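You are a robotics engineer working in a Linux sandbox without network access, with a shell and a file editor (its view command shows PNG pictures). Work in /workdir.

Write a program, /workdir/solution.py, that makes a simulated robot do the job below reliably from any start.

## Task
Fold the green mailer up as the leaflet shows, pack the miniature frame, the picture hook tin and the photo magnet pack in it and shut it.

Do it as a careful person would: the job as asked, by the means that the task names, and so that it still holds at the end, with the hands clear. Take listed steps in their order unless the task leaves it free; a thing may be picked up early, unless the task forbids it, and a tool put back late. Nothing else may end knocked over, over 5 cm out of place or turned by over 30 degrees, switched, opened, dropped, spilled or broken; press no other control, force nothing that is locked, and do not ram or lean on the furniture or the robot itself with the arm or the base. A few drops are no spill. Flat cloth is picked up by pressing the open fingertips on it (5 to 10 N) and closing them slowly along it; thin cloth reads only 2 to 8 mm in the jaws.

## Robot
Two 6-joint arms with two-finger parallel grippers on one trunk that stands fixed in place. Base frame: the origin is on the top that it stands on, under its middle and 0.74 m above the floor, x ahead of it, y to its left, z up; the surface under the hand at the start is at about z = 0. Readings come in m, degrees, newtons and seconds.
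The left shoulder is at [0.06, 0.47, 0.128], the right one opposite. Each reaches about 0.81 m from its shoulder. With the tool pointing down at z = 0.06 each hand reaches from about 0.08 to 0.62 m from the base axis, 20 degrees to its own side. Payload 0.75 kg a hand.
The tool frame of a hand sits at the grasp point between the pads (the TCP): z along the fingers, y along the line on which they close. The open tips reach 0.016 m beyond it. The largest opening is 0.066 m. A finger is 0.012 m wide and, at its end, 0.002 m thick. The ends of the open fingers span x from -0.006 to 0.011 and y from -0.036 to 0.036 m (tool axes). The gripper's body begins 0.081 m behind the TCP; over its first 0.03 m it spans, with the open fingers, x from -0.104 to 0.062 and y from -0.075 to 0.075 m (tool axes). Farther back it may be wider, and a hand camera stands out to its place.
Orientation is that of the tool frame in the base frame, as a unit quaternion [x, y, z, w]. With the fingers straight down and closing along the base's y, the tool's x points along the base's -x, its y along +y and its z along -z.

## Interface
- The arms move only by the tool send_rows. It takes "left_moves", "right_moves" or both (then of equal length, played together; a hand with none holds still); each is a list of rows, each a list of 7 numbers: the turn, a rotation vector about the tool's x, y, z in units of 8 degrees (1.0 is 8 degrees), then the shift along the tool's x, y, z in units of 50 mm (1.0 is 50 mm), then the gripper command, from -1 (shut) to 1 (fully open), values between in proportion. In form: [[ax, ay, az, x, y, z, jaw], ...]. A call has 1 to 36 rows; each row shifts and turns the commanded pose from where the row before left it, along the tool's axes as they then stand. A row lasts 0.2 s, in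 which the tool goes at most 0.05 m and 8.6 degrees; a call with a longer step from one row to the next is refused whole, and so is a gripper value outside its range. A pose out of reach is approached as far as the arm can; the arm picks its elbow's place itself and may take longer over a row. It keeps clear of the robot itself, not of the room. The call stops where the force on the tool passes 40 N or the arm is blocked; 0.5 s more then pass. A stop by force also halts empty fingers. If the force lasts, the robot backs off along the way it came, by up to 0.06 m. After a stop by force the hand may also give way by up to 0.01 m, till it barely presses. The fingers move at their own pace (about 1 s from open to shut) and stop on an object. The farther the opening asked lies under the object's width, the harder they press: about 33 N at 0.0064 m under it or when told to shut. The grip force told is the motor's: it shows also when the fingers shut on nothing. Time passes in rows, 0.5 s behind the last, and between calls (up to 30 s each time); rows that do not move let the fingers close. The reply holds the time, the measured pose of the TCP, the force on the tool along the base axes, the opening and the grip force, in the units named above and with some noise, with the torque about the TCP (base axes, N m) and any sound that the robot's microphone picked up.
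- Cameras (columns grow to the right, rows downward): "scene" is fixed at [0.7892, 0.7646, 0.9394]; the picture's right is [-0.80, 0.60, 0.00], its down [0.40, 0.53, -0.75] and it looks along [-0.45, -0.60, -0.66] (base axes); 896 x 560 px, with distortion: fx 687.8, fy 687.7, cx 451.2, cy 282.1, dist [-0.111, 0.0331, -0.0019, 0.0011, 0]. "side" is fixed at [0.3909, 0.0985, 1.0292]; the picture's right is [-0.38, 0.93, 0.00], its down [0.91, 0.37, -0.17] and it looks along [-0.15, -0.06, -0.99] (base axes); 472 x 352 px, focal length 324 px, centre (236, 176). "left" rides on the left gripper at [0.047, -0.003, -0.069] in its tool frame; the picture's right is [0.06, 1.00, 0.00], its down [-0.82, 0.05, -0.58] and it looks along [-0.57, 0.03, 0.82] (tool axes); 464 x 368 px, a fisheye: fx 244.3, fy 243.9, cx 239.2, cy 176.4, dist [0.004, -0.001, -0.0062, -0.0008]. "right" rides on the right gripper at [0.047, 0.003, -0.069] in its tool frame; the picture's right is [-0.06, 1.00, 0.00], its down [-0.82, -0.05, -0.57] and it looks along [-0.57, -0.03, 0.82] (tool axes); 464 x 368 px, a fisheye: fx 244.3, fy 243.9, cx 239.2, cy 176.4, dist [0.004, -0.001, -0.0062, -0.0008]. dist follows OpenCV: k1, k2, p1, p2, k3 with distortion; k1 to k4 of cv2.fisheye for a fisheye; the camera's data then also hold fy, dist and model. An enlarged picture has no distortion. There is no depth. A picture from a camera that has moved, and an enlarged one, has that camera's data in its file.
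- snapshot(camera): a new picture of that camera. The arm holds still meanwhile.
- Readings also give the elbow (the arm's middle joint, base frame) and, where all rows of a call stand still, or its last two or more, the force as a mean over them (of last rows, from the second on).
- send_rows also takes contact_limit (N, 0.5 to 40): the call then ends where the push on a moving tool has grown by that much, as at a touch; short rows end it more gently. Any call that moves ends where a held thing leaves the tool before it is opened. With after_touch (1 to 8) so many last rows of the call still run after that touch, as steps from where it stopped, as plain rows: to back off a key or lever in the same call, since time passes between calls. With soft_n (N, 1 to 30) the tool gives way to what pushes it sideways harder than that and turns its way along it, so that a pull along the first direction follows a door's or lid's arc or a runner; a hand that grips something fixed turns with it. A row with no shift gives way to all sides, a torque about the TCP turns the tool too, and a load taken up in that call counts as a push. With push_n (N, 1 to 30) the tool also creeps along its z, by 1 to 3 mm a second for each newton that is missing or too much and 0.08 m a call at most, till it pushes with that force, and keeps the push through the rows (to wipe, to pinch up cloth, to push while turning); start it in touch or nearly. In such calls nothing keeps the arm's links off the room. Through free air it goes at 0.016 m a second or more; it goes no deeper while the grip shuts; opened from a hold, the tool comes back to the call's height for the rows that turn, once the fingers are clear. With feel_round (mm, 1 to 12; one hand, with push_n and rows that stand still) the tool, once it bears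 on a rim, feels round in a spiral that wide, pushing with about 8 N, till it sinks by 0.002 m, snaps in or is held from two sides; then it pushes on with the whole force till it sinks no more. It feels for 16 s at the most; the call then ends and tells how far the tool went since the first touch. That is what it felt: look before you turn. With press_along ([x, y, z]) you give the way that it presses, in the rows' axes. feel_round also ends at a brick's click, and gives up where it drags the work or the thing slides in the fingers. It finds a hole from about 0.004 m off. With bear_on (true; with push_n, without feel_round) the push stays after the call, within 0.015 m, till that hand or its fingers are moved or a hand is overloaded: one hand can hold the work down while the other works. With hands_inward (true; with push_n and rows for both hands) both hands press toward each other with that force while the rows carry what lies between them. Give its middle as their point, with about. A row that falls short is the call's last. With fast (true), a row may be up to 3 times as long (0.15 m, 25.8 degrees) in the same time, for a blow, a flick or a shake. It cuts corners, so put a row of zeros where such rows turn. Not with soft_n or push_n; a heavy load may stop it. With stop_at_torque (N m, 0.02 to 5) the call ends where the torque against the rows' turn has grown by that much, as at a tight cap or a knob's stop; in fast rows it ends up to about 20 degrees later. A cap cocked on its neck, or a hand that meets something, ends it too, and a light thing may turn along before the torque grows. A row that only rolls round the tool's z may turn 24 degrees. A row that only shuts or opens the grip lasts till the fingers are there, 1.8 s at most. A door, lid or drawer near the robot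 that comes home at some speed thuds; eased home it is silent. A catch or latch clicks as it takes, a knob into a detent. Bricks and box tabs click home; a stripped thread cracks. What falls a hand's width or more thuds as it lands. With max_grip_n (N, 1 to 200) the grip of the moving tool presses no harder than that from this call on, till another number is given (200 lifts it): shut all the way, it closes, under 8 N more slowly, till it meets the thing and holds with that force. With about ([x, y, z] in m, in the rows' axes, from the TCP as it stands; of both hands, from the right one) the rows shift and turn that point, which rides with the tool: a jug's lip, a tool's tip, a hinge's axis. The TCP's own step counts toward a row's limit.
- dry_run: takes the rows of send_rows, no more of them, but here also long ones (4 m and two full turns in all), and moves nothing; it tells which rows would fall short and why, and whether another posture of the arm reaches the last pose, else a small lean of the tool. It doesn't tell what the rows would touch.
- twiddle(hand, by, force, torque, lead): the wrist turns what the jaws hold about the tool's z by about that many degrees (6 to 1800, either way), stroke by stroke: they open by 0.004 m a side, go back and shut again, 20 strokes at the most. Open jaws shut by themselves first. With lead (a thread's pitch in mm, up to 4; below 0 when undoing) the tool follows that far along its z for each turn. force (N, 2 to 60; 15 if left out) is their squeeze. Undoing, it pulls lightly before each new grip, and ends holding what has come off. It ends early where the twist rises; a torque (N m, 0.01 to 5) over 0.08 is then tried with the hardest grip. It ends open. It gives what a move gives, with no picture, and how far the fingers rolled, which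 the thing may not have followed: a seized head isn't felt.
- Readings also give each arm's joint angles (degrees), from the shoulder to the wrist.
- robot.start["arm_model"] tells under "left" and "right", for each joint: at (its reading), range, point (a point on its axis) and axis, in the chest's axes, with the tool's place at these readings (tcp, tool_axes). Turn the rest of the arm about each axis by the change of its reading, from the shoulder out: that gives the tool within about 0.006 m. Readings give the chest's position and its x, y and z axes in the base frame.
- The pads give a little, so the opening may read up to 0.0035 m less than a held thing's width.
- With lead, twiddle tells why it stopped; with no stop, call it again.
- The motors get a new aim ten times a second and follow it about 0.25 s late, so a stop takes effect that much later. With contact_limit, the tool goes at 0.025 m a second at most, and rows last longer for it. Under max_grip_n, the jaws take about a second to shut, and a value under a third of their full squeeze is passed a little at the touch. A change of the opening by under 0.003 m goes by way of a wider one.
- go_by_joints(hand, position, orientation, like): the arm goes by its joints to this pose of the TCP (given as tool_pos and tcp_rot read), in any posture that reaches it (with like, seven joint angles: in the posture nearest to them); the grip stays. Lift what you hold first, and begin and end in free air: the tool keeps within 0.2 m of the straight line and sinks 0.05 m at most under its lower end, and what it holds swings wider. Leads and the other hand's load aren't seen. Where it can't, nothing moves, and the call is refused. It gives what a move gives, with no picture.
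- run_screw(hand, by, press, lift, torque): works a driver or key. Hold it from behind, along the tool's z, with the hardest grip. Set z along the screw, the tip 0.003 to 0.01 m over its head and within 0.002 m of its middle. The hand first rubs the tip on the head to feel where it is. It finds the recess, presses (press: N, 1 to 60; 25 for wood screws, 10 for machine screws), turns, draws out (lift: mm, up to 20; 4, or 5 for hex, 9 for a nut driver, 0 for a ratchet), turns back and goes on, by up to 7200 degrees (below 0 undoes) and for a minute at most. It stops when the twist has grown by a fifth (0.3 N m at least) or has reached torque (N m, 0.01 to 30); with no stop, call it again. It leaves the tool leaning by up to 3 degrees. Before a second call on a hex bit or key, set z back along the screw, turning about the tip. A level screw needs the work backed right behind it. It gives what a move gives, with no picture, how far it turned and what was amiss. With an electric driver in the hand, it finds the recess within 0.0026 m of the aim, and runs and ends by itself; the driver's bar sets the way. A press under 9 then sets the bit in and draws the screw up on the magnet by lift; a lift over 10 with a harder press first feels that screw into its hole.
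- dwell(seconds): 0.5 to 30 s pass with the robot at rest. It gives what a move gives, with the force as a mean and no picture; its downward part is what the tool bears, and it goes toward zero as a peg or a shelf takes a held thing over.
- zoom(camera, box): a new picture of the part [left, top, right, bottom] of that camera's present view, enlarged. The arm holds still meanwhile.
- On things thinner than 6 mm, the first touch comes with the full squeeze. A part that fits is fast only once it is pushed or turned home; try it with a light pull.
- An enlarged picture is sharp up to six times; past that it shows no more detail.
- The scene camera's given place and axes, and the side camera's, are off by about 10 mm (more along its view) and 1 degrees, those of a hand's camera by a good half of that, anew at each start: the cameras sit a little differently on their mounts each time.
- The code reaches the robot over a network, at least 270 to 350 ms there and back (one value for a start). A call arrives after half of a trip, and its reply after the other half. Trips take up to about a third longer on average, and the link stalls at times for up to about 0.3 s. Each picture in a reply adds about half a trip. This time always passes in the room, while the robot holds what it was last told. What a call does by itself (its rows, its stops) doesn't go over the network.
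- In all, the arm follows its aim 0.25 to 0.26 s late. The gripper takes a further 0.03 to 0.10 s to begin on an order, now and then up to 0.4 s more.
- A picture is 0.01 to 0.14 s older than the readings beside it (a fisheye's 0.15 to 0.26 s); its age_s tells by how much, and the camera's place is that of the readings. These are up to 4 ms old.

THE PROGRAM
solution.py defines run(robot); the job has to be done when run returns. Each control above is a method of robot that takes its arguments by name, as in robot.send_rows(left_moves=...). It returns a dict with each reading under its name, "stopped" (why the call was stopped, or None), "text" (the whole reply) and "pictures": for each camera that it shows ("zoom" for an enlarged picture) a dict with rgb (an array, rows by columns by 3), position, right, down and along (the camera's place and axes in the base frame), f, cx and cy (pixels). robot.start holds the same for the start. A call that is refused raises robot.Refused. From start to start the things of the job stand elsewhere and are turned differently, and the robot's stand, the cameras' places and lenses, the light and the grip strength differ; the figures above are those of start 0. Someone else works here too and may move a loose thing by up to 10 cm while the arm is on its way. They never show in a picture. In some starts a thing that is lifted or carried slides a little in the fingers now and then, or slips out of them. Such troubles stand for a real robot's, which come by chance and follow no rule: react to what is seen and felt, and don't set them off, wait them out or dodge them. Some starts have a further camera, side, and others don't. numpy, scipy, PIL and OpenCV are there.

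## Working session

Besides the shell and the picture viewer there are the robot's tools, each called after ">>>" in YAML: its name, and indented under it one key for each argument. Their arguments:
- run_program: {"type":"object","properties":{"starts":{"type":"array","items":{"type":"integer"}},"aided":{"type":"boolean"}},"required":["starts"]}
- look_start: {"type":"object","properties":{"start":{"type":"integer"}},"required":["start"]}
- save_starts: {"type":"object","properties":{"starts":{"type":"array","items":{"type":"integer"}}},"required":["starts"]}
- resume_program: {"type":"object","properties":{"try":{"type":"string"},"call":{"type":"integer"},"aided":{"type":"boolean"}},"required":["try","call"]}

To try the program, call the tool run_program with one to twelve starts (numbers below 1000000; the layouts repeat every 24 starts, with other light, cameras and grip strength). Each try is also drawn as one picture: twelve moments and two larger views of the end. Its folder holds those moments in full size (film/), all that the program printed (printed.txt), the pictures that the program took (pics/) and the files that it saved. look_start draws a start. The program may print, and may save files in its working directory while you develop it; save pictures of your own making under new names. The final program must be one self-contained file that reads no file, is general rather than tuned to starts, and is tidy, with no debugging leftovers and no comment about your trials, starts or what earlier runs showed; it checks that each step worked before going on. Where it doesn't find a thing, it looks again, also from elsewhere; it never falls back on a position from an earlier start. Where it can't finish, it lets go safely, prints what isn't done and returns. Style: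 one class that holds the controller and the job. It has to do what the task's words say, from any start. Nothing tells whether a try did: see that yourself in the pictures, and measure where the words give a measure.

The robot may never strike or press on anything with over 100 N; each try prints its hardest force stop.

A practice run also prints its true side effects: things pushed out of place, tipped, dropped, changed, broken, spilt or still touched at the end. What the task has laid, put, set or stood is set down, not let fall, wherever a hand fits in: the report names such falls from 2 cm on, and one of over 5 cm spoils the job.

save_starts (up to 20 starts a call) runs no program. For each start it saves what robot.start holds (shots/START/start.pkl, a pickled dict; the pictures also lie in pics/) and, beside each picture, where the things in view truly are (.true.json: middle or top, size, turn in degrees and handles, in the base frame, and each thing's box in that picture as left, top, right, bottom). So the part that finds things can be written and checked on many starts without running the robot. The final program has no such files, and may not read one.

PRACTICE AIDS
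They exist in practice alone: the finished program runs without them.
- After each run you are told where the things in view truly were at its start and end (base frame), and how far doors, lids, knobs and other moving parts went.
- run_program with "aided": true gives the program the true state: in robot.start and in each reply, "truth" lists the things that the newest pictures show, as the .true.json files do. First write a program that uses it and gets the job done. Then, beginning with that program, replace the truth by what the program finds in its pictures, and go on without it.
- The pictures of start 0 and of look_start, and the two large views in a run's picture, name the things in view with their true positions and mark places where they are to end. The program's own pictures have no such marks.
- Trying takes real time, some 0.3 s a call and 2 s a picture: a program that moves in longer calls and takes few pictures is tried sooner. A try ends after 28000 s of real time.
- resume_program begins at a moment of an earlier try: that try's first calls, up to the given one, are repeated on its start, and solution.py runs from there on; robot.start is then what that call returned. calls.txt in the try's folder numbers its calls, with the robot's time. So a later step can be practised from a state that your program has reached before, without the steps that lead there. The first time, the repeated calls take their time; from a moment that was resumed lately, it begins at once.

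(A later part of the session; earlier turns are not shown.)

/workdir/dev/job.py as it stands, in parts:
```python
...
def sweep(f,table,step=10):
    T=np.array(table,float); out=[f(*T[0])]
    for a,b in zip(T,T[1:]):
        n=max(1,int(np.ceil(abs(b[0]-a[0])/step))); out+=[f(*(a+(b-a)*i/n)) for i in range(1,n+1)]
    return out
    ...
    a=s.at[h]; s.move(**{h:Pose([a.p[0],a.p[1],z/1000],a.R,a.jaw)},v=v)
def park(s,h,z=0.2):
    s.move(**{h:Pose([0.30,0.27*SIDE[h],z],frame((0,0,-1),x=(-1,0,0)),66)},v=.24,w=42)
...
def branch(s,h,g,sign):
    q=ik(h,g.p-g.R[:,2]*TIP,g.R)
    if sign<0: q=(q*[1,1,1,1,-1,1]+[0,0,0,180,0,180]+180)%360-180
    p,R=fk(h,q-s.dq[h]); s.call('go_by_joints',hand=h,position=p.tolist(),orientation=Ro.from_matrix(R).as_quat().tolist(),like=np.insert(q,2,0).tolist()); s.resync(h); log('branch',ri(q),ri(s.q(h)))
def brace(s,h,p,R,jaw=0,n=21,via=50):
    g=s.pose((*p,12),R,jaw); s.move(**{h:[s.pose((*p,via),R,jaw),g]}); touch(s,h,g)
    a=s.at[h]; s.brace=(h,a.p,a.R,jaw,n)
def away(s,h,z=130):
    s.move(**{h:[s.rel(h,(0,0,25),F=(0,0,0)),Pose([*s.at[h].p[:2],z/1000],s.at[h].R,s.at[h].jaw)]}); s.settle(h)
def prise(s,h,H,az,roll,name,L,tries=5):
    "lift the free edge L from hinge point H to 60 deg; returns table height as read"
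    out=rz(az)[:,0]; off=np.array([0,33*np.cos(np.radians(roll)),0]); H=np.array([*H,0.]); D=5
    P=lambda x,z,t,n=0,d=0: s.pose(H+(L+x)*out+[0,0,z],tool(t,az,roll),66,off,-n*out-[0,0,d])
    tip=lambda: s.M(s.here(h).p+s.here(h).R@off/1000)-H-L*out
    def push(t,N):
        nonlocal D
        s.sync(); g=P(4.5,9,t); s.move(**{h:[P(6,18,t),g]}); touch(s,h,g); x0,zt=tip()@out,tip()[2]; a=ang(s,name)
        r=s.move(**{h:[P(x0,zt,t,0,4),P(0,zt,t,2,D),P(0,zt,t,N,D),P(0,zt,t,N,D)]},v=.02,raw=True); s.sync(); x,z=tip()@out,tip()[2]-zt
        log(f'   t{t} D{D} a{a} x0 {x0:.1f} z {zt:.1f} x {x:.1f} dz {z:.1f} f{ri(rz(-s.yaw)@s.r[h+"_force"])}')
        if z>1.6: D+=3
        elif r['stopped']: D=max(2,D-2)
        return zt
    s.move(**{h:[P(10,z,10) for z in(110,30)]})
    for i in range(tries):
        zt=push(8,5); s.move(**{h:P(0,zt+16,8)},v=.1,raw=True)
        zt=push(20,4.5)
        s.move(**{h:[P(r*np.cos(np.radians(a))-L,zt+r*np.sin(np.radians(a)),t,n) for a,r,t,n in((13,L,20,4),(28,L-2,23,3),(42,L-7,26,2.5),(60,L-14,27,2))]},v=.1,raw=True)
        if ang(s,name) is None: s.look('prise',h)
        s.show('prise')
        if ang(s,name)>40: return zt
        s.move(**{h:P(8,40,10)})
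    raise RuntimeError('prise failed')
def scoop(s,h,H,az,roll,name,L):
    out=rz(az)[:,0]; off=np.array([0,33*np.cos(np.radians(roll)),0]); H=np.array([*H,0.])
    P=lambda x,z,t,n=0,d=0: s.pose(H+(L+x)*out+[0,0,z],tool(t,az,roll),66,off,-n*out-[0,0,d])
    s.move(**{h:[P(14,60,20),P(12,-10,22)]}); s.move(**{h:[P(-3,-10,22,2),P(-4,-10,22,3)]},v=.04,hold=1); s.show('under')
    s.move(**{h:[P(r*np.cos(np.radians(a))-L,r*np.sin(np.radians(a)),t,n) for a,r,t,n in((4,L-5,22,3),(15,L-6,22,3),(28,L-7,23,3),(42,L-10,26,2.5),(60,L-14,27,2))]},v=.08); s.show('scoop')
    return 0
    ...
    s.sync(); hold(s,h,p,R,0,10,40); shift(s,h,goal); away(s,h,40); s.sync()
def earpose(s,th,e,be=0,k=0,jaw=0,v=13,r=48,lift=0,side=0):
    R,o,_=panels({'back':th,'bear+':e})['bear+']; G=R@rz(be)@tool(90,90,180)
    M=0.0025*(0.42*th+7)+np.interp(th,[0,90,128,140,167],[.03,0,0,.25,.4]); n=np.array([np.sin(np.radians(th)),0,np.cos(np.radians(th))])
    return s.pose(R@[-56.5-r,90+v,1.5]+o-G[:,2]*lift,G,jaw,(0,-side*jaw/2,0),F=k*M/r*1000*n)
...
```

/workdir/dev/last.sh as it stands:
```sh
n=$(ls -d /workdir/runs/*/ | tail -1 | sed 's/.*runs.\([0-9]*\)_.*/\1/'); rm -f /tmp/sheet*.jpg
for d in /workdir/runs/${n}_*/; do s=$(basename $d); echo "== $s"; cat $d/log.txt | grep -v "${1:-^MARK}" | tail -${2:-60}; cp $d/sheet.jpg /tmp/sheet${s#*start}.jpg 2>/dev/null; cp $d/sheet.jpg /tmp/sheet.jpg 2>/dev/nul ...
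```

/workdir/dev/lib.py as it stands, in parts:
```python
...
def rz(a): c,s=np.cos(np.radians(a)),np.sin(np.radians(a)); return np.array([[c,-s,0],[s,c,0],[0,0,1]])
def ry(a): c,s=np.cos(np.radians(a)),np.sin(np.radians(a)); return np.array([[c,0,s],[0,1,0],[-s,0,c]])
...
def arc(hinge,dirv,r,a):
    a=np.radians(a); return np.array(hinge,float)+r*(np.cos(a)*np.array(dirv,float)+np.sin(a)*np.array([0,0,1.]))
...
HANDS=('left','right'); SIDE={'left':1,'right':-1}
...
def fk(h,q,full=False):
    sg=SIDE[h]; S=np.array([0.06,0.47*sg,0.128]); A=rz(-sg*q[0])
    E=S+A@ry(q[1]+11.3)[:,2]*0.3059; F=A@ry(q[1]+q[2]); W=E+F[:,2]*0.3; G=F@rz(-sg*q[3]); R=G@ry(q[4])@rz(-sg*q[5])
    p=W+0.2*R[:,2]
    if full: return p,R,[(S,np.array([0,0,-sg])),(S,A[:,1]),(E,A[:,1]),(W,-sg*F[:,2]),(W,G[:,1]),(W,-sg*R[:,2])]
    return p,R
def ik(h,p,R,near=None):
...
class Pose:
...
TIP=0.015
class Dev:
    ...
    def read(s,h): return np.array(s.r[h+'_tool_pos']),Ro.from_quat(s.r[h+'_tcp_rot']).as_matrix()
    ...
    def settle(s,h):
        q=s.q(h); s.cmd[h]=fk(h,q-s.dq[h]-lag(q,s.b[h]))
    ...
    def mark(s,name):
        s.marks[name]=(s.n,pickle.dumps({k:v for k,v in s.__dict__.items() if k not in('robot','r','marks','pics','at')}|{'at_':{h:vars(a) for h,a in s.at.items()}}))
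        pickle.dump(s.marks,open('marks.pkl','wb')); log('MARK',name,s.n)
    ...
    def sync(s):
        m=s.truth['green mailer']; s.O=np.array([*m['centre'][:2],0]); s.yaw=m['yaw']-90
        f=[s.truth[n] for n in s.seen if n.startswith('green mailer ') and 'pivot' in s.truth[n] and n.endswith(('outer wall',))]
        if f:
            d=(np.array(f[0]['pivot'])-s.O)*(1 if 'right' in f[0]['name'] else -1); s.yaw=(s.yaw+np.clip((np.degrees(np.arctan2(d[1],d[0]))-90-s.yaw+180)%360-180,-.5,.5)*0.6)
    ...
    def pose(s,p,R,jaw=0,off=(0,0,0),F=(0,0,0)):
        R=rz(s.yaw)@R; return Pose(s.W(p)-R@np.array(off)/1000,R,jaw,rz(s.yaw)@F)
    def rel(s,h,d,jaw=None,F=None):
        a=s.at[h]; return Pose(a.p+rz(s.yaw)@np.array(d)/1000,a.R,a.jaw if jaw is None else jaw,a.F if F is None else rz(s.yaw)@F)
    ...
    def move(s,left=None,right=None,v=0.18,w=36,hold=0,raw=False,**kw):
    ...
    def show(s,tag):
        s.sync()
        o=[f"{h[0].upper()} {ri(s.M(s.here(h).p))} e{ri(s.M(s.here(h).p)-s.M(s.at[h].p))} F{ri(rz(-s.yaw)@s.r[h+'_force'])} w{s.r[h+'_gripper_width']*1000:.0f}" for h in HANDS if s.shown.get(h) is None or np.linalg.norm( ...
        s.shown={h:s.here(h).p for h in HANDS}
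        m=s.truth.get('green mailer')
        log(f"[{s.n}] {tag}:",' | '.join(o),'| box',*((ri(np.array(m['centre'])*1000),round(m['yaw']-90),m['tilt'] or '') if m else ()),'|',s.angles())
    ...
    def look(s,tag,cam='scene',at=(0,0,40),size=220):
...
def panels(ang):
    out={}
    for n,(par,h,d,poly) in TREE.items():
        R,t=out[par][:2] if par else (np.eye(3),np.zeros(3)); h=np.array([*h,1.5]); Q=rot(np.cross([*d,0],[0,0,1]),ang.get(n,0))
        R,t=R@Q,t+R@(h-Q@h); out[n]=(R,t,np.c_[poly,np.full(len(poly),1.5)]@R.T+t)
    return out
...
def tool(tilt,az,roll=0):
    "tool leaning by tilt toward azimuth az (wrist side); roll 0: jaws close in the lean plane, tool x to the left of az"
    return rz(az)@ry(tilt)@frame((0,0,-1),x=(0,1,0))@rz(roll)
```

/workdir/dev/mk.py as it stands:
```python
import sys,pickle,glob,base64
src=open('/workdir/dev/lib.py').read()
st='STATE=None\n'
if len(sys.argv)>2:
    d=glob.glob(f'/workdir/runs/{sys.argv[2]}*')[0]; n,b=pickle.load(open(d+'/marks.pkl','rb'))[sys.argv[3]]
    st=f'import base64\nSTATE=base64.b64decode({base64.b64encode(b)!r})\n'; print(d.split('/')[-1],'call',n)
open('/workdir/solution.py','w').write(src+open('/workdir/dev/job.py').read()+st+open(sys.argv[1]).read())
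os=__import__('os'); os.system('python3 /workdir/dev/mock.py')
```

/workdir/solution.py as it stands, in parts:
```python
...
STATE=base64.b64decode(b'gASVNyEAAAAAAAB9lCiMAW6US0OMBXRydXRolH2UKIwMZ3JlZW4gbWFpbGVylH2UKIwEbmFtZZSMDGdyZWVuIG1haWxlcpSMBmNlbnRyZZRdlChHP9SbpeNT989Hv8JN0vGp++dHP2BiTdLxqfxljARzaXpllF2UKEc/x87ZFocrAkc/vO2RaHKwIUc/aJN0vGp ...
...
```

View /tmp/sheet.jpg

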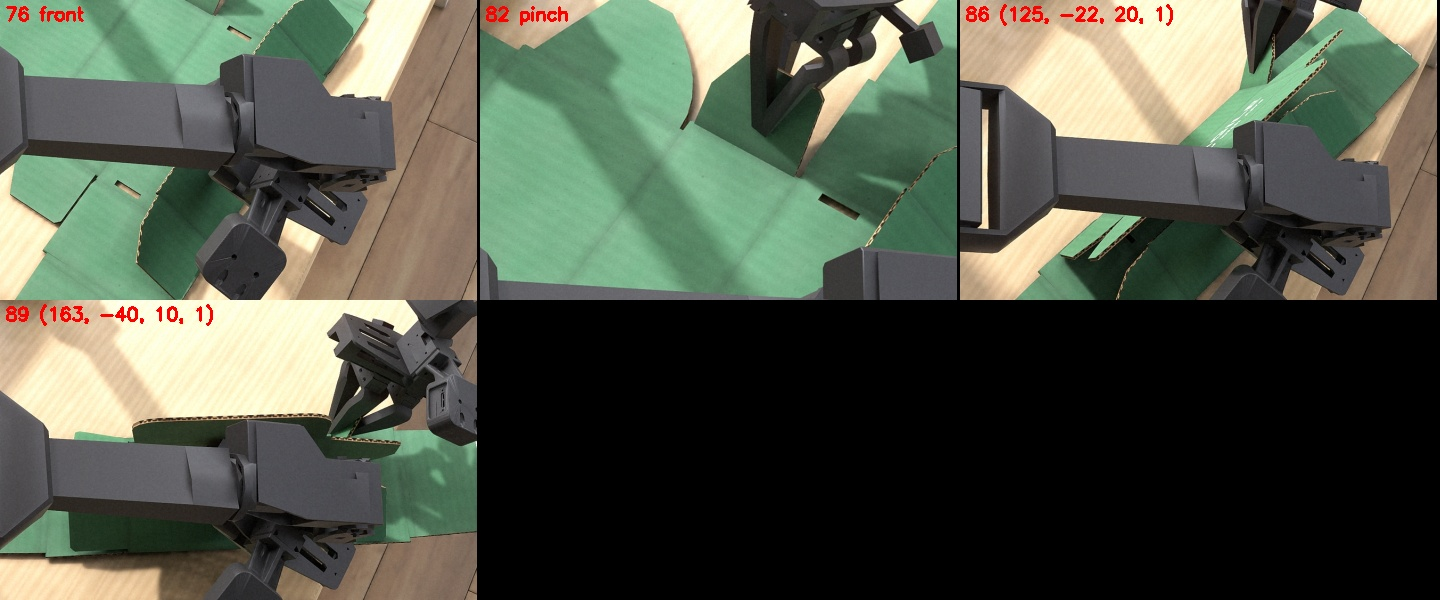

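```bash
cd /workdir
python3 - <<'E'
s=open('dev/job.py').read()
s=s[:s.index('def earpose')]+'''def earpose(s,th,e,be=0,f=0,lead=0,jaw=0,v=13,r=48,lift=0):
    R,o,_=panels({'back':th,'bear+':e})['bear+']; G=ry(lead)@R@rz(be)@tool(90,90,180)
    return s.pose(R@[-56.5-r,90+v,1.5]+o-G[:,2]*lift,G,jaw,F=(0,0,-f))
def flap(s,H,az,roll,width,zt=0):
    out=rz(az)[:,0]; sg=np.cos(np.radians(roll)); H=np.array([*H,1.5])
    return lambda th,r,t,j,k=0: s.pose(arc(H,out,r,th)+arc((0,0,0),out,-2,th+90)+[0,0,zt],tool(t,az,roll),j,(0,sg*j/2,0),arc((0,0,0),out,k*(0.42*th+7)*width*0.0135/r,th+90))
def ear0(s):
    for h in HANDS: s.settle(h)
    s.sync(); s.move(left=s.pose((-90,130,130),tool(15,90,0),66),right=s.pose((-85,-20,110),tool(24,-20,-90),0))
    brace(s,'right',(-95,-20),tool(24,-20,-90),n=18); s.show('held')
    zt=prise(s,'left',(-97,90),90,0,'bear+',53.8); f=flap(s,(-97,90),90,0,66,zt)
    s.move(left=sweep(f,[(60,40,27,66,1),(88,40,25,60,1),(35,40,25,60,0)],15)+[f(35,70,25,60)]); away(s,'left',110); away(s,'right',110); s.mark('eared')
def back(s):
    s.sync(); s.move(left=s.pose((-60,300,220),tool(25,65,0),30),right=s.pose((10,-185,110),tool(12,-70,180),0)); branch(s,'left',s.pose((-60,280,200),tool(30,60,180),30),-1)
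    brace(s,'right',(10,-185),tool(12,-70,180),n=12); s.sync()
    s.move(left=[earpose(s,0,48,-12,jaw=36,lift=100),earpose(s,0,46,-12,jaw=36,lift=50)]); s.sync()
    s.move(left=[earpose(s,0,48,-12,jaw=30,lift=25),earpose(s,0,52,-12,jaw=16)],v=.08)
    s.move(left=[earpose(s,0,52,-12)],hold=3); s.show('pinch')
    O,yaw=s.O,s.yaw
    def f(*a,**k): s.O,s.yaw=O,yaw; return earpose(s,*a,**k)
    T=[(0,52,-12,0,0),(45,35,8,1.5,14),(88,5,22,2,10),(125,-18,22,5,5),(145,-30,15,5,0),(170,-42,5,6,0)]
    for i in range(1,len(T)):
        r=s.move(left=sweep(f,T[i-1:i+1]),v=.07); s.show(f'{T[i]}')
        if i in(3,5): s.look(f'{T[i]}',at=(-30,20,60),size=220)
        if r['stopped']: return
    s.move(left=sweep(f,[T[-1],(145,-30,15,3,0),(125,-20,22,2,0),(88,-15,22,0,0)],15),v=.1); s.move(left=[f(88,-15,22,jaw=30)]*4+[f(88,-15,22,jaw=30,lift=70)],v=.1); away(s,'right',110); s.look('free',at=(-60,20,60),size=220); s.show('free')
    s.move(left=s.pose((-60,290,190),tool(40,70,180),0)); branch(s,'left',s.pose((-20,280,200),tool(25,90,0),0),1); s.mark('back')
def front(s):
    s.sync(); s.move(left=s.pose((0,120,130),tool(35,80,0),0),right=s.pose((130,-45,130),tool(10,0,0),66))
    s.move(left=s.pose((-20,60,80),tool(35,80,0),0)); brace(s,'left',(-30,35),tool(35,80,0),n=17,via=40); s.show('held')
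    zt=scoop(s,'right',(56.5,-45),0,0,'front',71); f=flap(s,(56.5,-45),0,0,183,zt); T=[(70,56,25,60,1),(90,56,25,50,1),(120,54,28,36,1),(150,46,28,16,1),(174,40,25,0,1.5)]
    s.move(right=sweep(f,T),v=.1,hold=2); s.show('over'); s.look('front',at=(30,0,30),size=200)
    s.move(right=sweep(f,[T[-1],(140,50,28,0,.5),(85,55,28,0,0),(80,90,28,0,0)],15)); away(s,'right',130); s.look('free',at=(0,0,60),size=220); s.show('free'); s.mark('front')
def ear(s,g,w):
    "g: side, w: +1 front, -1 back"
    h=HANDS[g<0]; name='fb'[w<0]+'ear'+'+-'[g<0]; el=35 if w>0 else 16; R=tool(90-el,90*g,90)
    s.sync(); sg=np.sign(R[0,1])*w
    def P(u,v,jaw=66,k=0):
        "pushing finger at u toward the middle, v outward from the ear's hinge"
        d=np.array([-w*u,g*v,0]); n=np.array([-w*v,-g*u,0])/np.hypot(u,v)
        return s.pose(np.array([56.5*w,90*g,46])+d,R,jaw,(0,-sg*jaw/2,0),k*n)
    s.move(**{h:[s.pose((56.5*w,230*g,110),R,66),P(-42,85),P(-42,22)]})
    s.move(**{h:[P(-10,22),P(12,22,66,.5),P(26,14,66,1),P(34,0,66,1),P(36,-15,66,1),P(33,-28,66,1)]},v=.08); s.show('swept '+name); s.look(name,at=(56*w,90*g,40),size=130)
    s.move(**{h:[P(20,-28,40),P(8,-28,16),P(3,-28,4)]},v=.04,hold=2); s.show('squeezed')
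    s.move(**{h:[P(20,-28,40),P(33,-28,66),P(33,0,66),P(33,45,66),P(33,100,66)]},v=.1); s.show('rest')
def ears(s,g):
    h,o=HANDS[g<0],HANDS[g>0]; R=tool(32,-g*65,0 if g<0 else 180); s.sync()
    if not s.brace or s.brace[0]!=o:
        s.move(**{o:s.pose((10,-g*60,140),R,0)}); brace(s,o,(5,-g*10),R,n=15,via=60)
    s.move(**{h:s.pose((60,230*g,150),tool(50,90*g,90),66)})
    ear(s,g,1); ear(s,g,-1); s.move(**{h:s.pose((0,230*g,170),tool(40,90*g,90),66)}); s.look('ears',at=(0,60*g,40),size=160)
    s.move(**{o:[s.rel(o,(0,0,25),F=(0,0,0)),s.rel(o,(15,-g*60,140),F=(0,0,0))]}); s.settle(o); s.mark('ears'+'+-'[g<0])
'''
s=s.replace("H=np.array([*H,0.]); D=5","H=np.array([*H,0.]); D=10 if h=='left' else 6")
open('dev/job.py','w').write(s)
E
cat > dev/e13.py <<'E'
def run(robot):
    s=Dev(robot,STATE)
    back(s); front(s); ears(s,-1); ears(s,1)
E
cat dev/mock.py dev/chk.py; python3 dev/mk.py dev/e13.py 049 eared
```

```text
"offline run of solution.py on ideal arms: reports reach, limit and singularity trouble"
import os,sys,pickle,json; os.chdir('/tmp')
exec(open('/workdir/solution.py').read())
from scipy.spatial import cKDTree
_c=open('/workdir/dev/chk.py').read(); exec(_c[_c.index('def grid'):_c.index('def pdist')])
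L0=len(open('/workdir/dev/lib.py').readlines()); _h=hand(0); _r=np.random.RandomState(0); C0=np.vstack(list(_h.values())); _k=_r.rand(len(C0))<0.3; FG=(np.sign(C0[:,1])*(np.arange(len(C0))<len(_h['fing'])))[_k]; C0=C0[_k]
def segd(P,a,b): u=np.clip((P-a)@(b-a)/((b-a)@(b-a)),0,1); return np.linalg.norm(P-a-u[:,None]*(b-a),axis=1).min()
class Mock:
    jaw={'left':66,'right':66}
    def cloud(m,h): p,R=m.P[h]; return (C0+np.outer(FG,[0,m.jaw[h]/2,0])+[0,0,15])@R.T+p*1000
    def __init__(m,st):
        m.start=pickle.load(open(f'/workdir/shots/{st}/start.pkl','rb')); m.tr=json.load(open(f'/workdir/shots/{st}/pics/000_scene.true.json'))['things']; m.start['truth']=m.tr
        m.q={h:np.delete(m.start[h+'_joint angles'],2) for h in HANDS}; m.P={h:fk(h,m.q[h]) for h in HANDS}; m.n=0; m.t=0
    def reply(m,stop=None):
        r={'time':m.t,'stopped':stop,'text':'','truth':m.tr}; m.n+=1; m.t+=1
        for h in HANDS: r.update({h+'_tool_pos':m.P[h][0],h+'_tcp_rot':Ro.from_matrix(m.P[h][1]).as_quat(),h+'_joint angles':np.insert(m.q[h],2,0),h+'_force':np.zeros(3),h+'_gripper_width':0.003})
        return r
    def send_rows(m,left_moves=None,right_moves=None,contact_limit=None,**k):
        stop=None
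        Ws={h:{} for h in HANDS}
        for i in range(len(left_moves or right_moves)):
            if stop: break
            for h,rows in(('left',left_moves),('right',right_moves)):
                if not rows: continue
                r=rows[i]; W=Ws[h]; m.jaw[h]=(r[6]+1)*33
                p,R=m.P[h]; p=p+R@np.array(r[3:6])*.05; R=R@Ro.from_rotvec(np.radians(r[:3])*8).as_matrix(); m.P[h]=(p,R); q=ik(h,p,R,m.q[h]); m.t+=0.2/(1+bool(left_moves and right_moves))
                low=lambda k,v,lim: W.__setitem__(k,min(W.get(k,999),round(v))) if v<lim else 0
                if q is None: low('unreach',0,1); continue
                rr=np.hypot(*(p-.2*R[:,2]-[.06,.47*SIDE[h],0])[:2])*1000
                low('rmin',rr,180); low('rmax-',-rr,-562); low('q5',abs(q[4]),14)
                low(f'limit{np.argmin(np.minimum(q-LO,HI-q))+1}',min((q-LO).min(),(HI-q).min()),5); m.q[h]=q
                C=m.cloud(h); J=fk(h,q,True)[2]; low('self',segd(C[C0[:,0]<-60],J[2][0]*1000,J[3][0]*1000),65)
                low('mast',(np.hypot(C[:,0],C[:,1])-np.where(C[:,2]<80,45,22)).min(),15); low('table',C[C0[:,2]<-70,2].min()+max(0,-(p+R[:,2]*TIP)[2]*1000),8)
                o=HANDS[h=='left']; low('hands',cKDTree(C).query(m.cloud(o))[0].min(),12)
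                if contact_limit and (p+R[:,2]*TIP)[2]-abs(R[2,1])*(r[6]+1)*.0165<.003: stop='as was asked'
        if os.environ.get("Q"): print(m.n,{h[0]:ri(m.q[h]) for h in HANDS})
        for h,W in Ws.items():
            if W:
                import traceback; print(m.n,h,W,[f'{f.name}:{f.lineno-L0}' for f in traceback.extract_stack()[2:-2] if f.name!='move'],ri(m.q[h]))
        return m.reply(stop)
    def go_by_joints(m,hand,position,orientation,like):
        m.P[hand]=(np.array(position),Ro.from_quat(orientation).as_matrix()); m.q[hand]=ik(hand,*m.P[hand],np.delete(like,2)); return m.reply()
    def dwell(m,seconds): return m.reply()
M=Mock(2); Dev.look=lambda *a,**k:None; ang=lambda s,n:45
def _sync(s):
    m=[t for t in M.tr if t['name']=='green mailer'][0]; s.O=np.array([*m['centre'][:2],0]); s.yaw=m['yaw']-90
def setbox(g):
    m=[t for t in M.tr if t['name']=='green mailer'][0]; m['centre']=[g[0],g[1],0.002]; m['yaw']=g[2]+90
Dev.sync=_sync; MOCK=setbox
if STATE:
    d=pickle.loads(STATE); setbox([*d['O'][:2],d['yaw']])
    for h in HANDS: M.q[h]=d['qd'][h]-d['dq'][h]; M.P[h]=d['cmd'][h]
    M.start=M.reply()
try: run(M); print('mock ok',M.n,'calls',round(M.t),'s')
except Exception as e:
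    import traceback; print('MOCK FAIL',repr(e)[:200],[f'{f.name}:{f.lineno}' for f in traceback.extract_tb(e.__traceback__)[1:]])
import os; os.chdir('/tmp')
exec(open('/workdir/dev/lib.py').read())
def grid(x,y,d,n=6):
    g=np.stack(np.meshgrid(*[np.linspace(*r,max(2,int(abs(r[1]-r[0])/n)+1)) for r in(x,y,d)]),-1).reshape(-1,3); return g*[1,1,-1]
def hand(jaw):
    F=np.vstack([grid((-min(27,6+d*.32),min(27,6+d*.32)),(d*.08,min(26,2+d*.38)),(d,d),5) for d in range(16,89,4)])+[0,jaw/2,0]
    return {'fing':np.vstack([F,F*[1,-1,1]]),'rail':grid((-20,20),(-75,75),(88,112)),'stub':grid((20,62),(-10,10),(88,110)),'motor':grid((-40,20),(-25,25),(112,155),10),'block':grid((-118,-40),(-25,25),(118,155),8),'wrist':grid((-35,35),(-35,35),(160,250),14)}
def pdist(P,pan,name):
    R,t,_=pan[name]; L=(P-t)@R; poly=np.array(TREE[name][3],float); a=poly; b=np.roll(poly,-1,0); e=b-a
    w=L[:,None,:2]-a; u=np.clip((w*e).sum(-1)/(e*e).sum(-1),0,1); d=np.linalg.norm(w-u[...,None]*e,axis=-1).min(1)
    ins=(((a[:,1]>L[:,None,1])!=(b[:,1]>L[:,None,1]))&(L[:,None,0]<a[:,0]+w[...,1]*e[:,0]/(e[:,1]+1e-9))).sum(1)%2==1
    return np.hypot(np.where(ins,0,d),L[:,2]-1.5).min()-1.5
def check(tag,h,p,R,jaw,ang,box=(0.29,-0.10,10),off=(0,0,0),near=None,lim=8):
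    p=np.array(p,float)-R@off; pan=panels(ang); O=np.array([*box[:2],0]); Z=rz(box[2]); o=[]
    for k,P in hand(jaw).items():
        P=P@R.T+p; Wp=P@Z.T/1000+O
        for n in pan:
            d=pdist(P,pan,n)
            if d<lim and not(abs(pan[n][2][:,2]-1.5).max()<1): o.append(f'{k}-{n}:{d:.0f}')
        if P[:,2].min()<lim+3: o.append(f'{k}-table:{P[:,2].min():.0f}')
        m=(np.hypot(Wp[:,0],Wp[:,1])*1000-np.where(Wp[:,2]<0.08,45,22)).min()
        if m<20: o.append(f'{k}-mast:{m:.0f}')
    Rw=Z@R; pw=Z@p/1000+O; q=ik(h,pw-Rw[:,2]*TIP,Rw,near); Wc=pw-Rw[:,2]*0.215-[0.06,0.47*SIDE[h],0]
    print(tag,'r%.2f'%np.hypot(*Wc[:2]),'UNREACH' if q is None else ri(q)+(' LIMIT' if (q<LO+3).any() or (q>HI-3).any() else ''),*o)
    return near if q is None else q
Q0={'left':np.array([28,-9,96,0,94,28.]),'right':np.array([56,40,34,0,107,56.])}
27 right {'self': 59} ['front:121', 'away:46'] [32,30,63,18,107,128]
MOCK FAIL RuntimeError('right cannot reach [  68. -130.  139.] [  9.65774757  21.98871678  89.97774831  40.49163012 101.62526206\n 179.01195525]') ['run:329', 'ears:322', 'move:107', 'aim:92']
049_start2 call 67
```

```bash
cd /workdir; python3 - <<'E'
s=open('dev/job.py').read()
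s=s.replace('''def park(''','''def via(s,h,g):
    "poses to g: the tip goes straight, the wrist turns as its joints would"
    a=s.at[h]; q0=s.qd[h]; q=ik(h,g.p-g.R[:,2]*TIP,g.R)
    if q0[4]<0: q=(q*[1,1,1,1,-1,1]+[0,0,0,180,0,180]+180)%360-180
    n=int(abs(q-q0).max()/25)+1
    return [Pose(a.p+(g.p-a.p)*t,fk(h,q0+(q-q0)*t)[1],g.jaw) for t in np.arange(1,n+1)/n]
def go(s,**goals):
    P={h:via(s,h,g) for h,g in goals.items()}; s.move(**P,v=.22,w=42)
def park(''')
s=s.replace("s.move(**{h:s.pose((60,230*g,150),tool(50,90*g,90),66)})","go(s,**{h:s.pose((60,200*g,150),tool(50,90*g,90),66)})")
s=s.replace("s.move(**{o:s.pose((10,-g*60,140),R,0)});","go(s,**{o:s.pose((10,-g*60,140),R,0)});")
s=s.replace("(85,55,28,0,0),(80,90,28,0,0)],15)); away(s,'right',130)","(85,55,24,0,0),(80,90,15,0,0)],15)); away(s,'right',110)")
open('dev/job.py','w').write(s)
E
Q=1 python3 dev/mk.py dev/e13.py 049 eared
```

```text
1 {'l': '[40,0,91,24,87,7]', 'r': '[20,-11,122,14,67,0]'}
3 {'l': '[40,5,92,-152,-78,1]', 'r': '[20,1,132,18,47,-6]'}
4 {'l': '[40,5,92,-152,-78,1]', 'r': '[20,3,133,18,44,-7]'}
5 {'l': '[54,24,103,-119,-39,0]', 'r': '[20,3,133,17,44,-8]'}
6 {'l': '[60,31,95,-128,-37,13]', 'r': '[20,3,133,17,44,-8]'}
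7 {'l': '[60,31,95,-128,-37,13]', 'r': '[20,3,133,17,44,-8]'}
8 {'l': '[49,38,94,-99,-58,25]', 'r': '[20,3,133,17,44,-8]'}
9 {'l': '[50,32,106,-78,-46,51]', 'r': '[20,3,133,17,44,-8]'}
10 {'l': '[51,30,104,-84,-35,95]', 'r': '[20,3,133,17,44,-8]'}
11 {'l': '[52,30,103,-86,-27,115]', 'r': '[20,3,133,17,44,-8]'}
12 {'l': '[53,34,95,-113,-27,164]', 'r': '[20,3,133,17,44,-8]'}
13 {'l': '[61,26,118,-30,-33,15]', 'r': '[20,3,133,17,44,-8]'}
14 {'l': '[56,14,132,-35,-36,17]', 'r': '[20,3,133,17,44,-8]'}
15 {'l': '[56,14,132,-35,-36,17]', 'r': '[20,-11,122,14,67,0]'}
16 {'l': '[34,-1,103,-140,-70,-3]', 'r': '[20,-11,122,14,67,0]'}
18 {'l': '[51,28,73,32,63,23]', 'r': '[32,31,63,7,95,127]'}
19 {'l': '[57,37,67,31,57,28]', 'r': '[32,31,63,7,95,127]'}
20 {'l': '[59,45,67,33,50,25]', 'r': '[32,31,63,7,95,127]'}
21 {'l': '[59,46,67,34,49,24]', 'r': '[32,31,63,7,95,127]'}
22 {'l': '[59,47,69,27,51,24]', 'r': '[31,41,71,14,86,122]'}
23 {'l': '[58,47,69,26,50,24]', 'r': '[33,37,76,16,84,123]'}
24 {'l': '[59,47,69,26,50,24]', 'r': '[34,30,78,19,93,126]'}
25 {'l': '[59,47,69,27,50,24]', 'r': '[37,30,93,16,77,125]'}
26 {'l': '[59,47,69,27,51,24]', 'r': '[35,24,80,10,87,128]'}
27 {'l': '[59,47,69,27,51,24]', 'r': '[35,24,77,10,90,129]'}
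28 {'l': '[59,47,69,27,51,24]', 'r': '[-8,-7,125,53,74,-114]'}
29 {'l': '[59,47,69,27,51,24]', 'r': '[4,20,115,70,59,-127]'}
30 {'l': '[60,47,69,27,51,24]', 'r': '[16,13,128,82,50,-132]'}
31 {'l': '[59,47,69,27,51,24]', 'r': '[16,12,130,82,50,-132]'}
32 {'l': '[59,47,69,27,51,24]', 'r': '[-9,9,133,65,64,-139]'}
MOCK FAIL RuntimeError('right cannot reach [-131. -175.   46.] [ -22.64170316   14.15763868  170.66912671   73.69444956   72.58803159\n -184.8192982 ]') ['run:337', 'ears:331', 'ear:322', 'move:107', 'aim:92']
049_start2 call 67
```

```bash
cd /workdir; python3 - <<'E'
s=open('dev/job.py').read()
s=s.replace("go(s,**{h:s.pose((60,200*g,150),tool(50,90*g,90),66)})","branch(s,h,s.pose((70,200*g,150),tool(55,90*g,90),66),-1)")
s=s.replace("R=tool(32,-g*65,0 if g<0 else 180); s.sync()","R=tool(25,-g*65,0 if g<0 else 180); s.sync()\n    if s.brace and s.brace[0]==h: s.move(**{h:[s.rel(h,(0,0,25),F=(0,0,0)),s.rel(h,(30,g*100,120),F=(0,0,0))]}); s.settle(h)")
s=s.replace("s.move(**{o:[s.rel(o,(0,0,25),F=(0,0,0)),s.rel(o,(15,-g*60,140),F=(0,0,0))]}); s.settle(o); s.mark","s.mark")
open('dev/job.py','w').write(s)
E
cat > dev/e13.py <<'E'
def run(robot):
    s=Dev(robot,STATE)
    back(s); front(s); ears(s,1)
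E
Q=1 python3 dev/mk.py dev/e13.py 049 eared | tail -18
```

```text
27 {'l': '[59,47,69,27,51,24]', 'r': '[35,24,77,10,90,129]'}
28 {'l': '[49,24,78,33,62,21]', 'r': '[35,24,77,10,90,129]'}
29 {'l': '[49,24,78,33,62,21]', 'r': '[31,0,107,27,69,3]'}
30 {'l': '[49,24,78,33,62,21]', 'r': '[38,17,113,33,47,-4]'}
31 {'l': '[49,24,78,33,62,21]', 'r': '[38,18,113,34,46,-5]'}
33 {'l': '[39,49,64,-118,-46,88]', 'r': '[38,19,114,29,45,-5]'}
34 {'l': '[48,43,74,-113,-36,86]', 'r': '[38,19,114,30,45,-5]'}
35 {'l': '[48,42,75,-112,-36,86]', 'r': '[38,19,114,29,45,-5]'}
36 {'l': '[35,29,98,-105,-43,66]', 'r': '[38,19,114,29,45,-5]'}
37 {'l': '[61,28,124,-44,-49,19]', 'r': '[38,19,114,29,45,-5]'}
37 left {'table': 5} ['ears:148', 'ear:138'] [61,28,124,-44,-49,19]
38 {'l': '[57,37,104,-57,-43,33]', 'r': '[38,19,114,30,45,-5]'}
38 left {'table': 7} ['ears:148', 'ear:139'] [57,37,104,-57,-43,33]
39 {'l': '[56,37,103,-57,-43,33]', 'r': '[38,19,114,29,45,-5]'}
40 {'l': '[41,26,126,-65,-56,24]', 'r': '[38,19,114,29,45,-5]'}
41 {'l': '[40,7,97,-141,-52,107]', 'r': '[38,19,114,29,45,-5]'}
mock ok 42 calls 98 s
049_start2 call 67
```

>>> resume_program:
  try: "049_start2"
  call: 67
  aided: true

```text
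start 2: the program crashed; ended at 214 s after 47 calls; force stops 2, the hardest at 53 N; side effects: gift mailer is still touched; gift mailer front is still touched; picture: runs/051_start2/film.png
truly, at the start (base frame, m): green mailer middle [0.241, -0.077, 0.002], turned 94.0 degrees; miniature frame middle [0.311, 0.467, 0.013], turned -179.0 degrees; green mailer inside top [0.237, -0.077, 0.003], turned 94.0 degrees; picture hook tin middle [0.312, 0.382, 0.013], turned -179.0 degrees; photo magnet pack middle [0.313, 0.297, 0.013], turned -179.0 degrees; green mailer left inner wall middle [0.257, -0.282, 0.002], turned to 0.0 degrees (shut 90.0, open 0.0); gift tray middle [0.312, 0.382, 0.006], turned -179.0 degrees; green mailer left wall top middle [0.254, -0.244, 0.002], turned to 0.0 degrees (shut 90.0, open 0.0); green mailer left front ear middle [0.34, -0.185, 0.002], turned to -0.0 degrees (shut 90.0, open 0.0); green mailer left outer wall middle [0.251, -0.206, 0.002], turned to -0.0 degrees (shut 90.0, open 0.0); green mailer left back ear middle [0.159, -0.199, 0.002], turned to 0.0 degrees (shut 90.0, open 0.0)
truly, at the end (base frame, m): green mailer middle [0.347, -0.191, 0.002], turned 36.0 degrees; miniature frame middle [0.311, 0.467, 0.013], turned -179.0 degrees; green mailer inside top [0.344, -0.188, 0.003], turned 36.0 degrees; picture hook tin middle [0.312, 0.382, 0.013], turned -179.0 degrees; photo magnet pack middle [0.313, 0.297, 0.013], turned -179.0 degrees; green mailer back wall middle [0.31, -0.139, 0.037], turned to 78.9 degrees (shut 90.0, open 0.0); green mailer front wall middle [0.389, -0.25, 0.033], turned to 62.1 degrees (shut 90.0, open 0.0); green mailer right back ear middle [0.405, -0.074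, 0.035], turned to 5.2 degrees (shut 90.0, open 0.0); green mailer right front ear middle [0.449, -0.179, 0.044], turned to 90.4 degrees (shut 90.0, open 0.0); green mailer right lid wing middle [0.387, -0.061, 0.125], turned to -0.2 degrees (shut 90.0, open 0.0); green mailer lid middle [0.299, -0.124, 0.125], turned to -1.0 degrees (shut 90.0, open 0.0); green mailer right outer wall middle [0.452, -0.116, 0.002], turned to 0.0 degrees (shut 90.0, open 0.0); green mailer left back ear middle [0.214, -0.203, 0.034], turned to -9.6 degrees (shut 90.0, open 0.0); green mailer left outer wall middle [0.242, -0.266, 0.002], turned to 0.1 degrees (shut 90.0, open 0.0); green mailer right wall top middle [0.483, -0.093, 0.002], turned to 0.4 degrees (shut 90.0, open 0.0); green mailer right inner wall middle [0.514, -0.071, 0.002], turned to -0.1 degrees (shut 90.0, open 0.0)
truly, parts that move: green mailer left inner wall turns from 90 (shut) to 0 (open) degrees: 0 at the start, 0 to 3.9 on the way, 0.2 at the end; green mailer left wall top turns from 90 (shut) to 0 (open) degrees: 0 at the start, -0.5 to 2.5 on the way, -0.2 at the end; green mailer left front ear turns from 90 (shut) to 0 (open) degrees: -0 at the start, -14.6 to 3.3 on the way, -0.9 at the end; green mailer left outer wall turns from 90 (shut) to 0 (open) degrees: -0 at the start, -8.9 to 3.6 on the way, 0.1 at the end; green mailer left back ear turns from 90 (shut) to 0 (open) degrees: 0 at the start, -20.1 to 0.5 on the way, -9.6 at the end; green mailer right back ear turns from 90 (shut) to 0 (open) degrees: 41.3 at the start, -38.9 to 51.1 on the way, 5.2 at the end; green mailer back wall turns from 90 (shut) to 0 (open) degrees: -0 at the start, -0.1 to 136.4 on the way, 78.9 at the end; green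 mailer right lid wing turns from 90 (shut) to 0 (open) degrees: 0.3 at the start, -0.2 to 0.3 on the way, -0.2 at the end
Traceback (most recent call last):
  File "solution.py", line 338, in run
    back(s); front(s); ears(s,1)
                       ~~~~^^^^^
  File "solution.py", line 332, in ears
    ear(s,g,1); ear(s,g,-1); s.move(**{h:s.pose((0,230*g,170),tool(40,90*g,90),66)}); s.look('ears',at=(0,60*g,40),size=160)
                             ~~~~~~^^^^^^^^^^^^^^^^^^^^^^^^^^^^^^^^^^^^^^^^^^^^^^^^^
  File "solution.py", line 107, in move
    aims={h:s.aim(h,Pose(A[h].p+t*(g.p-A[h].p),A[h].R@Ro.from_rotvec(t*turn[h]).as_matrix(),g.jaw,A[h].F+t*(g.F-A[h].F))) for h,g in goal.items()}
            ~~~~~^^^^^^^^^^^^^^^^^^^^^^^^^^^^^^^^^^^^^^^^^^^^^^^^^^^^^^^^^^^^^^^^^^^^^^^^^^^^^^^^^^^^^^^^^^^^^^^^^^^^^^^^
  File "solution.py", line 92, in aim
    if q is None or (q<LO).any() or (q>HI).any(): raise RuntimeError(f'{h} cannot reach {s.M(g.p).round()} {q}')
                                                  ^^^^^^^^^^^^^^^^^^^^^^^^^^^^^^^^^^^^^^^^^^^^^^^^^^^^^^^^^^^^^^
RuntimeError: left cannot reach [-83. 188.  87.] None
```

```bash
cd /workdir; bash dev/last.sh
```

```text
== 051_start2
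branch [40,3,94,-150,-81,1] [40,5,94,-150,-81,0]
[74] pinch: L [-100,101,15] e[3,0,3] F[-5,8,2] w2 | R [11,-185,4] e[-1,-4,0] F[5,1,8] w0 | box [321,-147,3] -5 1 | bear+=51
[75] (45, 35, 8, 1.5, 14): L [-89,100,44] e[-8,-4,3] F[-3,2,3] w4 | box [318,-148,6] -4 3 | back=34 fear-=3 outer-=3 bear+=35
[76] (88, 5, 22, 2, 10): L [-57,101,52] e[-1,-1,3] F[6,-8,-6] w2 | R [10,-185,4] e[-2,-3,0] F[4,3,7] w0 | box [320,-146,6] -5 3 | back=93 bear-=-4 fear-=3 outer-=3 bear+=5
[77] (125, -18, 22, 5, 5): L [-44,102,37] e[-3,2,-6] F[0,-1,-4] w2 | box [327,-146,2] -7  | back=124 bear-=-1 fear-=1 bear+=-20
[79] (145, -30, 15, 5, 0): L [-39,101,33] e[-4,1,-1] F[-5,7,0] w2 | R [11,-185,4] e[-1,-5,0] F[2,-1,8] w0 | box [330,-148,6] -8 3 | back=136 bear-=-2 fear-=1 inner-=4 outer-=-9 top-=2 bear+=-33 outer+=3
[80] (170, -42, 5, 6, 0): L [-36,100,29] e[-4,-1,10] F[-14,17,19] w4 | R [10,-185,4] e[1,-8,0] F[3,-2,9] w0 | box [335,-152,2] -9  | bear-=-17 fear-=1 wing-=-12 bear+=-39
[85] free: L [-86,162,77] e[2,1,2] F[3,-5,-5] w30 | R [10,-179,112] e[-4,3,2] F[2,1,-5] w0 | box [325,-146,2] -7  | bear-=-10 fear-=1 wing-=22 bear+=-5
branch [40,4,92,22,71,29] [40,4,92,21,71,29]
[91] held: L [-28,32,9] e[0,0,0] F[0,0,1] w0 | R [129,-46,130] e[0,0,0] F[-3,-2,-1] w66 | box [325,-147,2] -6  | back=72 bear-=-10 fear-=1 bear+=-5 fear+=1
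[93] under: L [-28,34,9] e[-2,9,0] F[-1,-7,17] w0 | R [95,-43,11] e[-2,7,8] F[16,8,-3] w66 | box [323,-140,2] -7  | back=71 front=2 fear-=1 bear+=-5 fear+=1
[94] scoop: R [58,-41,72] e[0,3,8] F[13,7,-2] w66 | box [322,-140,2] -8  | back=71 front=63 bear-=-10 fear-=1 bear+=-5 fear+=1
  STOP stopped in row 12 (right hand): the force on the tool passed its limit at 53 N (the readings are from after the stop); the commanded pose is now the m
[95] over: R [12,-38,47] e[0,0,0] F[-1,-3,1] w26 | box [322,-140,2] -8  | back=71 front=132 bear-=-10 fear-=-1 bear+=-5 fear+=-1
  STOP stopped in row 3 (right hand): the force on the tool passed its limit at 40 N (the readings are from after the stop); the commanded pose is now the me
[99] free: R [17,-34,114] e[-1,2,4] F[0,0,-4] w0 | box [317,-141,2] -11  | back=69 front=72 bear-=-10 fear-=-1 wing-=22 bear+=-5 fear+=-1
branch [33,26,83,-120,-62,86] [33,27,83,-120,-61,86]
[106] swept fear+: L [62,70,50] e[6,5,4] F[-8,7,2] w66 | R [7,-13,4] e[0,-4,0] F[2,5,12] w0 | box [317,-143,2] -11  | back=69 front=75 bear-=-10 fear-=-1 bear+=-5 fear+=125
[108] squeezed: L [57,65,50] e[1,2,4] F[8,-4,-2] w7 | box [317,-144,2] -10  | back=69 front=82 bear-=-10 fear-=-15 bear+=-5 fear+=172
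[109] rest: L [59,193,48] e[1,3,2] F[9,-5,-4] w66 | box [317,-144,2] -10  | back=69 front=71 bear-=-10 fear+=91
[111] swept bear+: L [-89,80,44] e[13,26,-2] F[-21,24,9] w64 | R [4,-10,4] e[26,-15,0] F[6,-14,25] w0 | box [340,-167,2] -26  | back=96 front=66 bear-=-10 bear+=32 fear+=91 outer+=-2 top+=1
[113] squeezed: L [-78,61,49] e[0,1,3] F[-2,0,2] w3 | R [-6,-1,3] e[31,-10,0] F[8,-5,18] w0 | box [347,-181,2] -35  | back=87 front=65 bear-=-10 bear+=8 fear+=91 top+=1
[114] rest: L [-125,170,49] e[0,4,3] F[-9,-3,1] w66 | box [347,-191,2] -54  | back=79 front=62 bear-=-10 lid=-1 bear+=5 fear+=90
```

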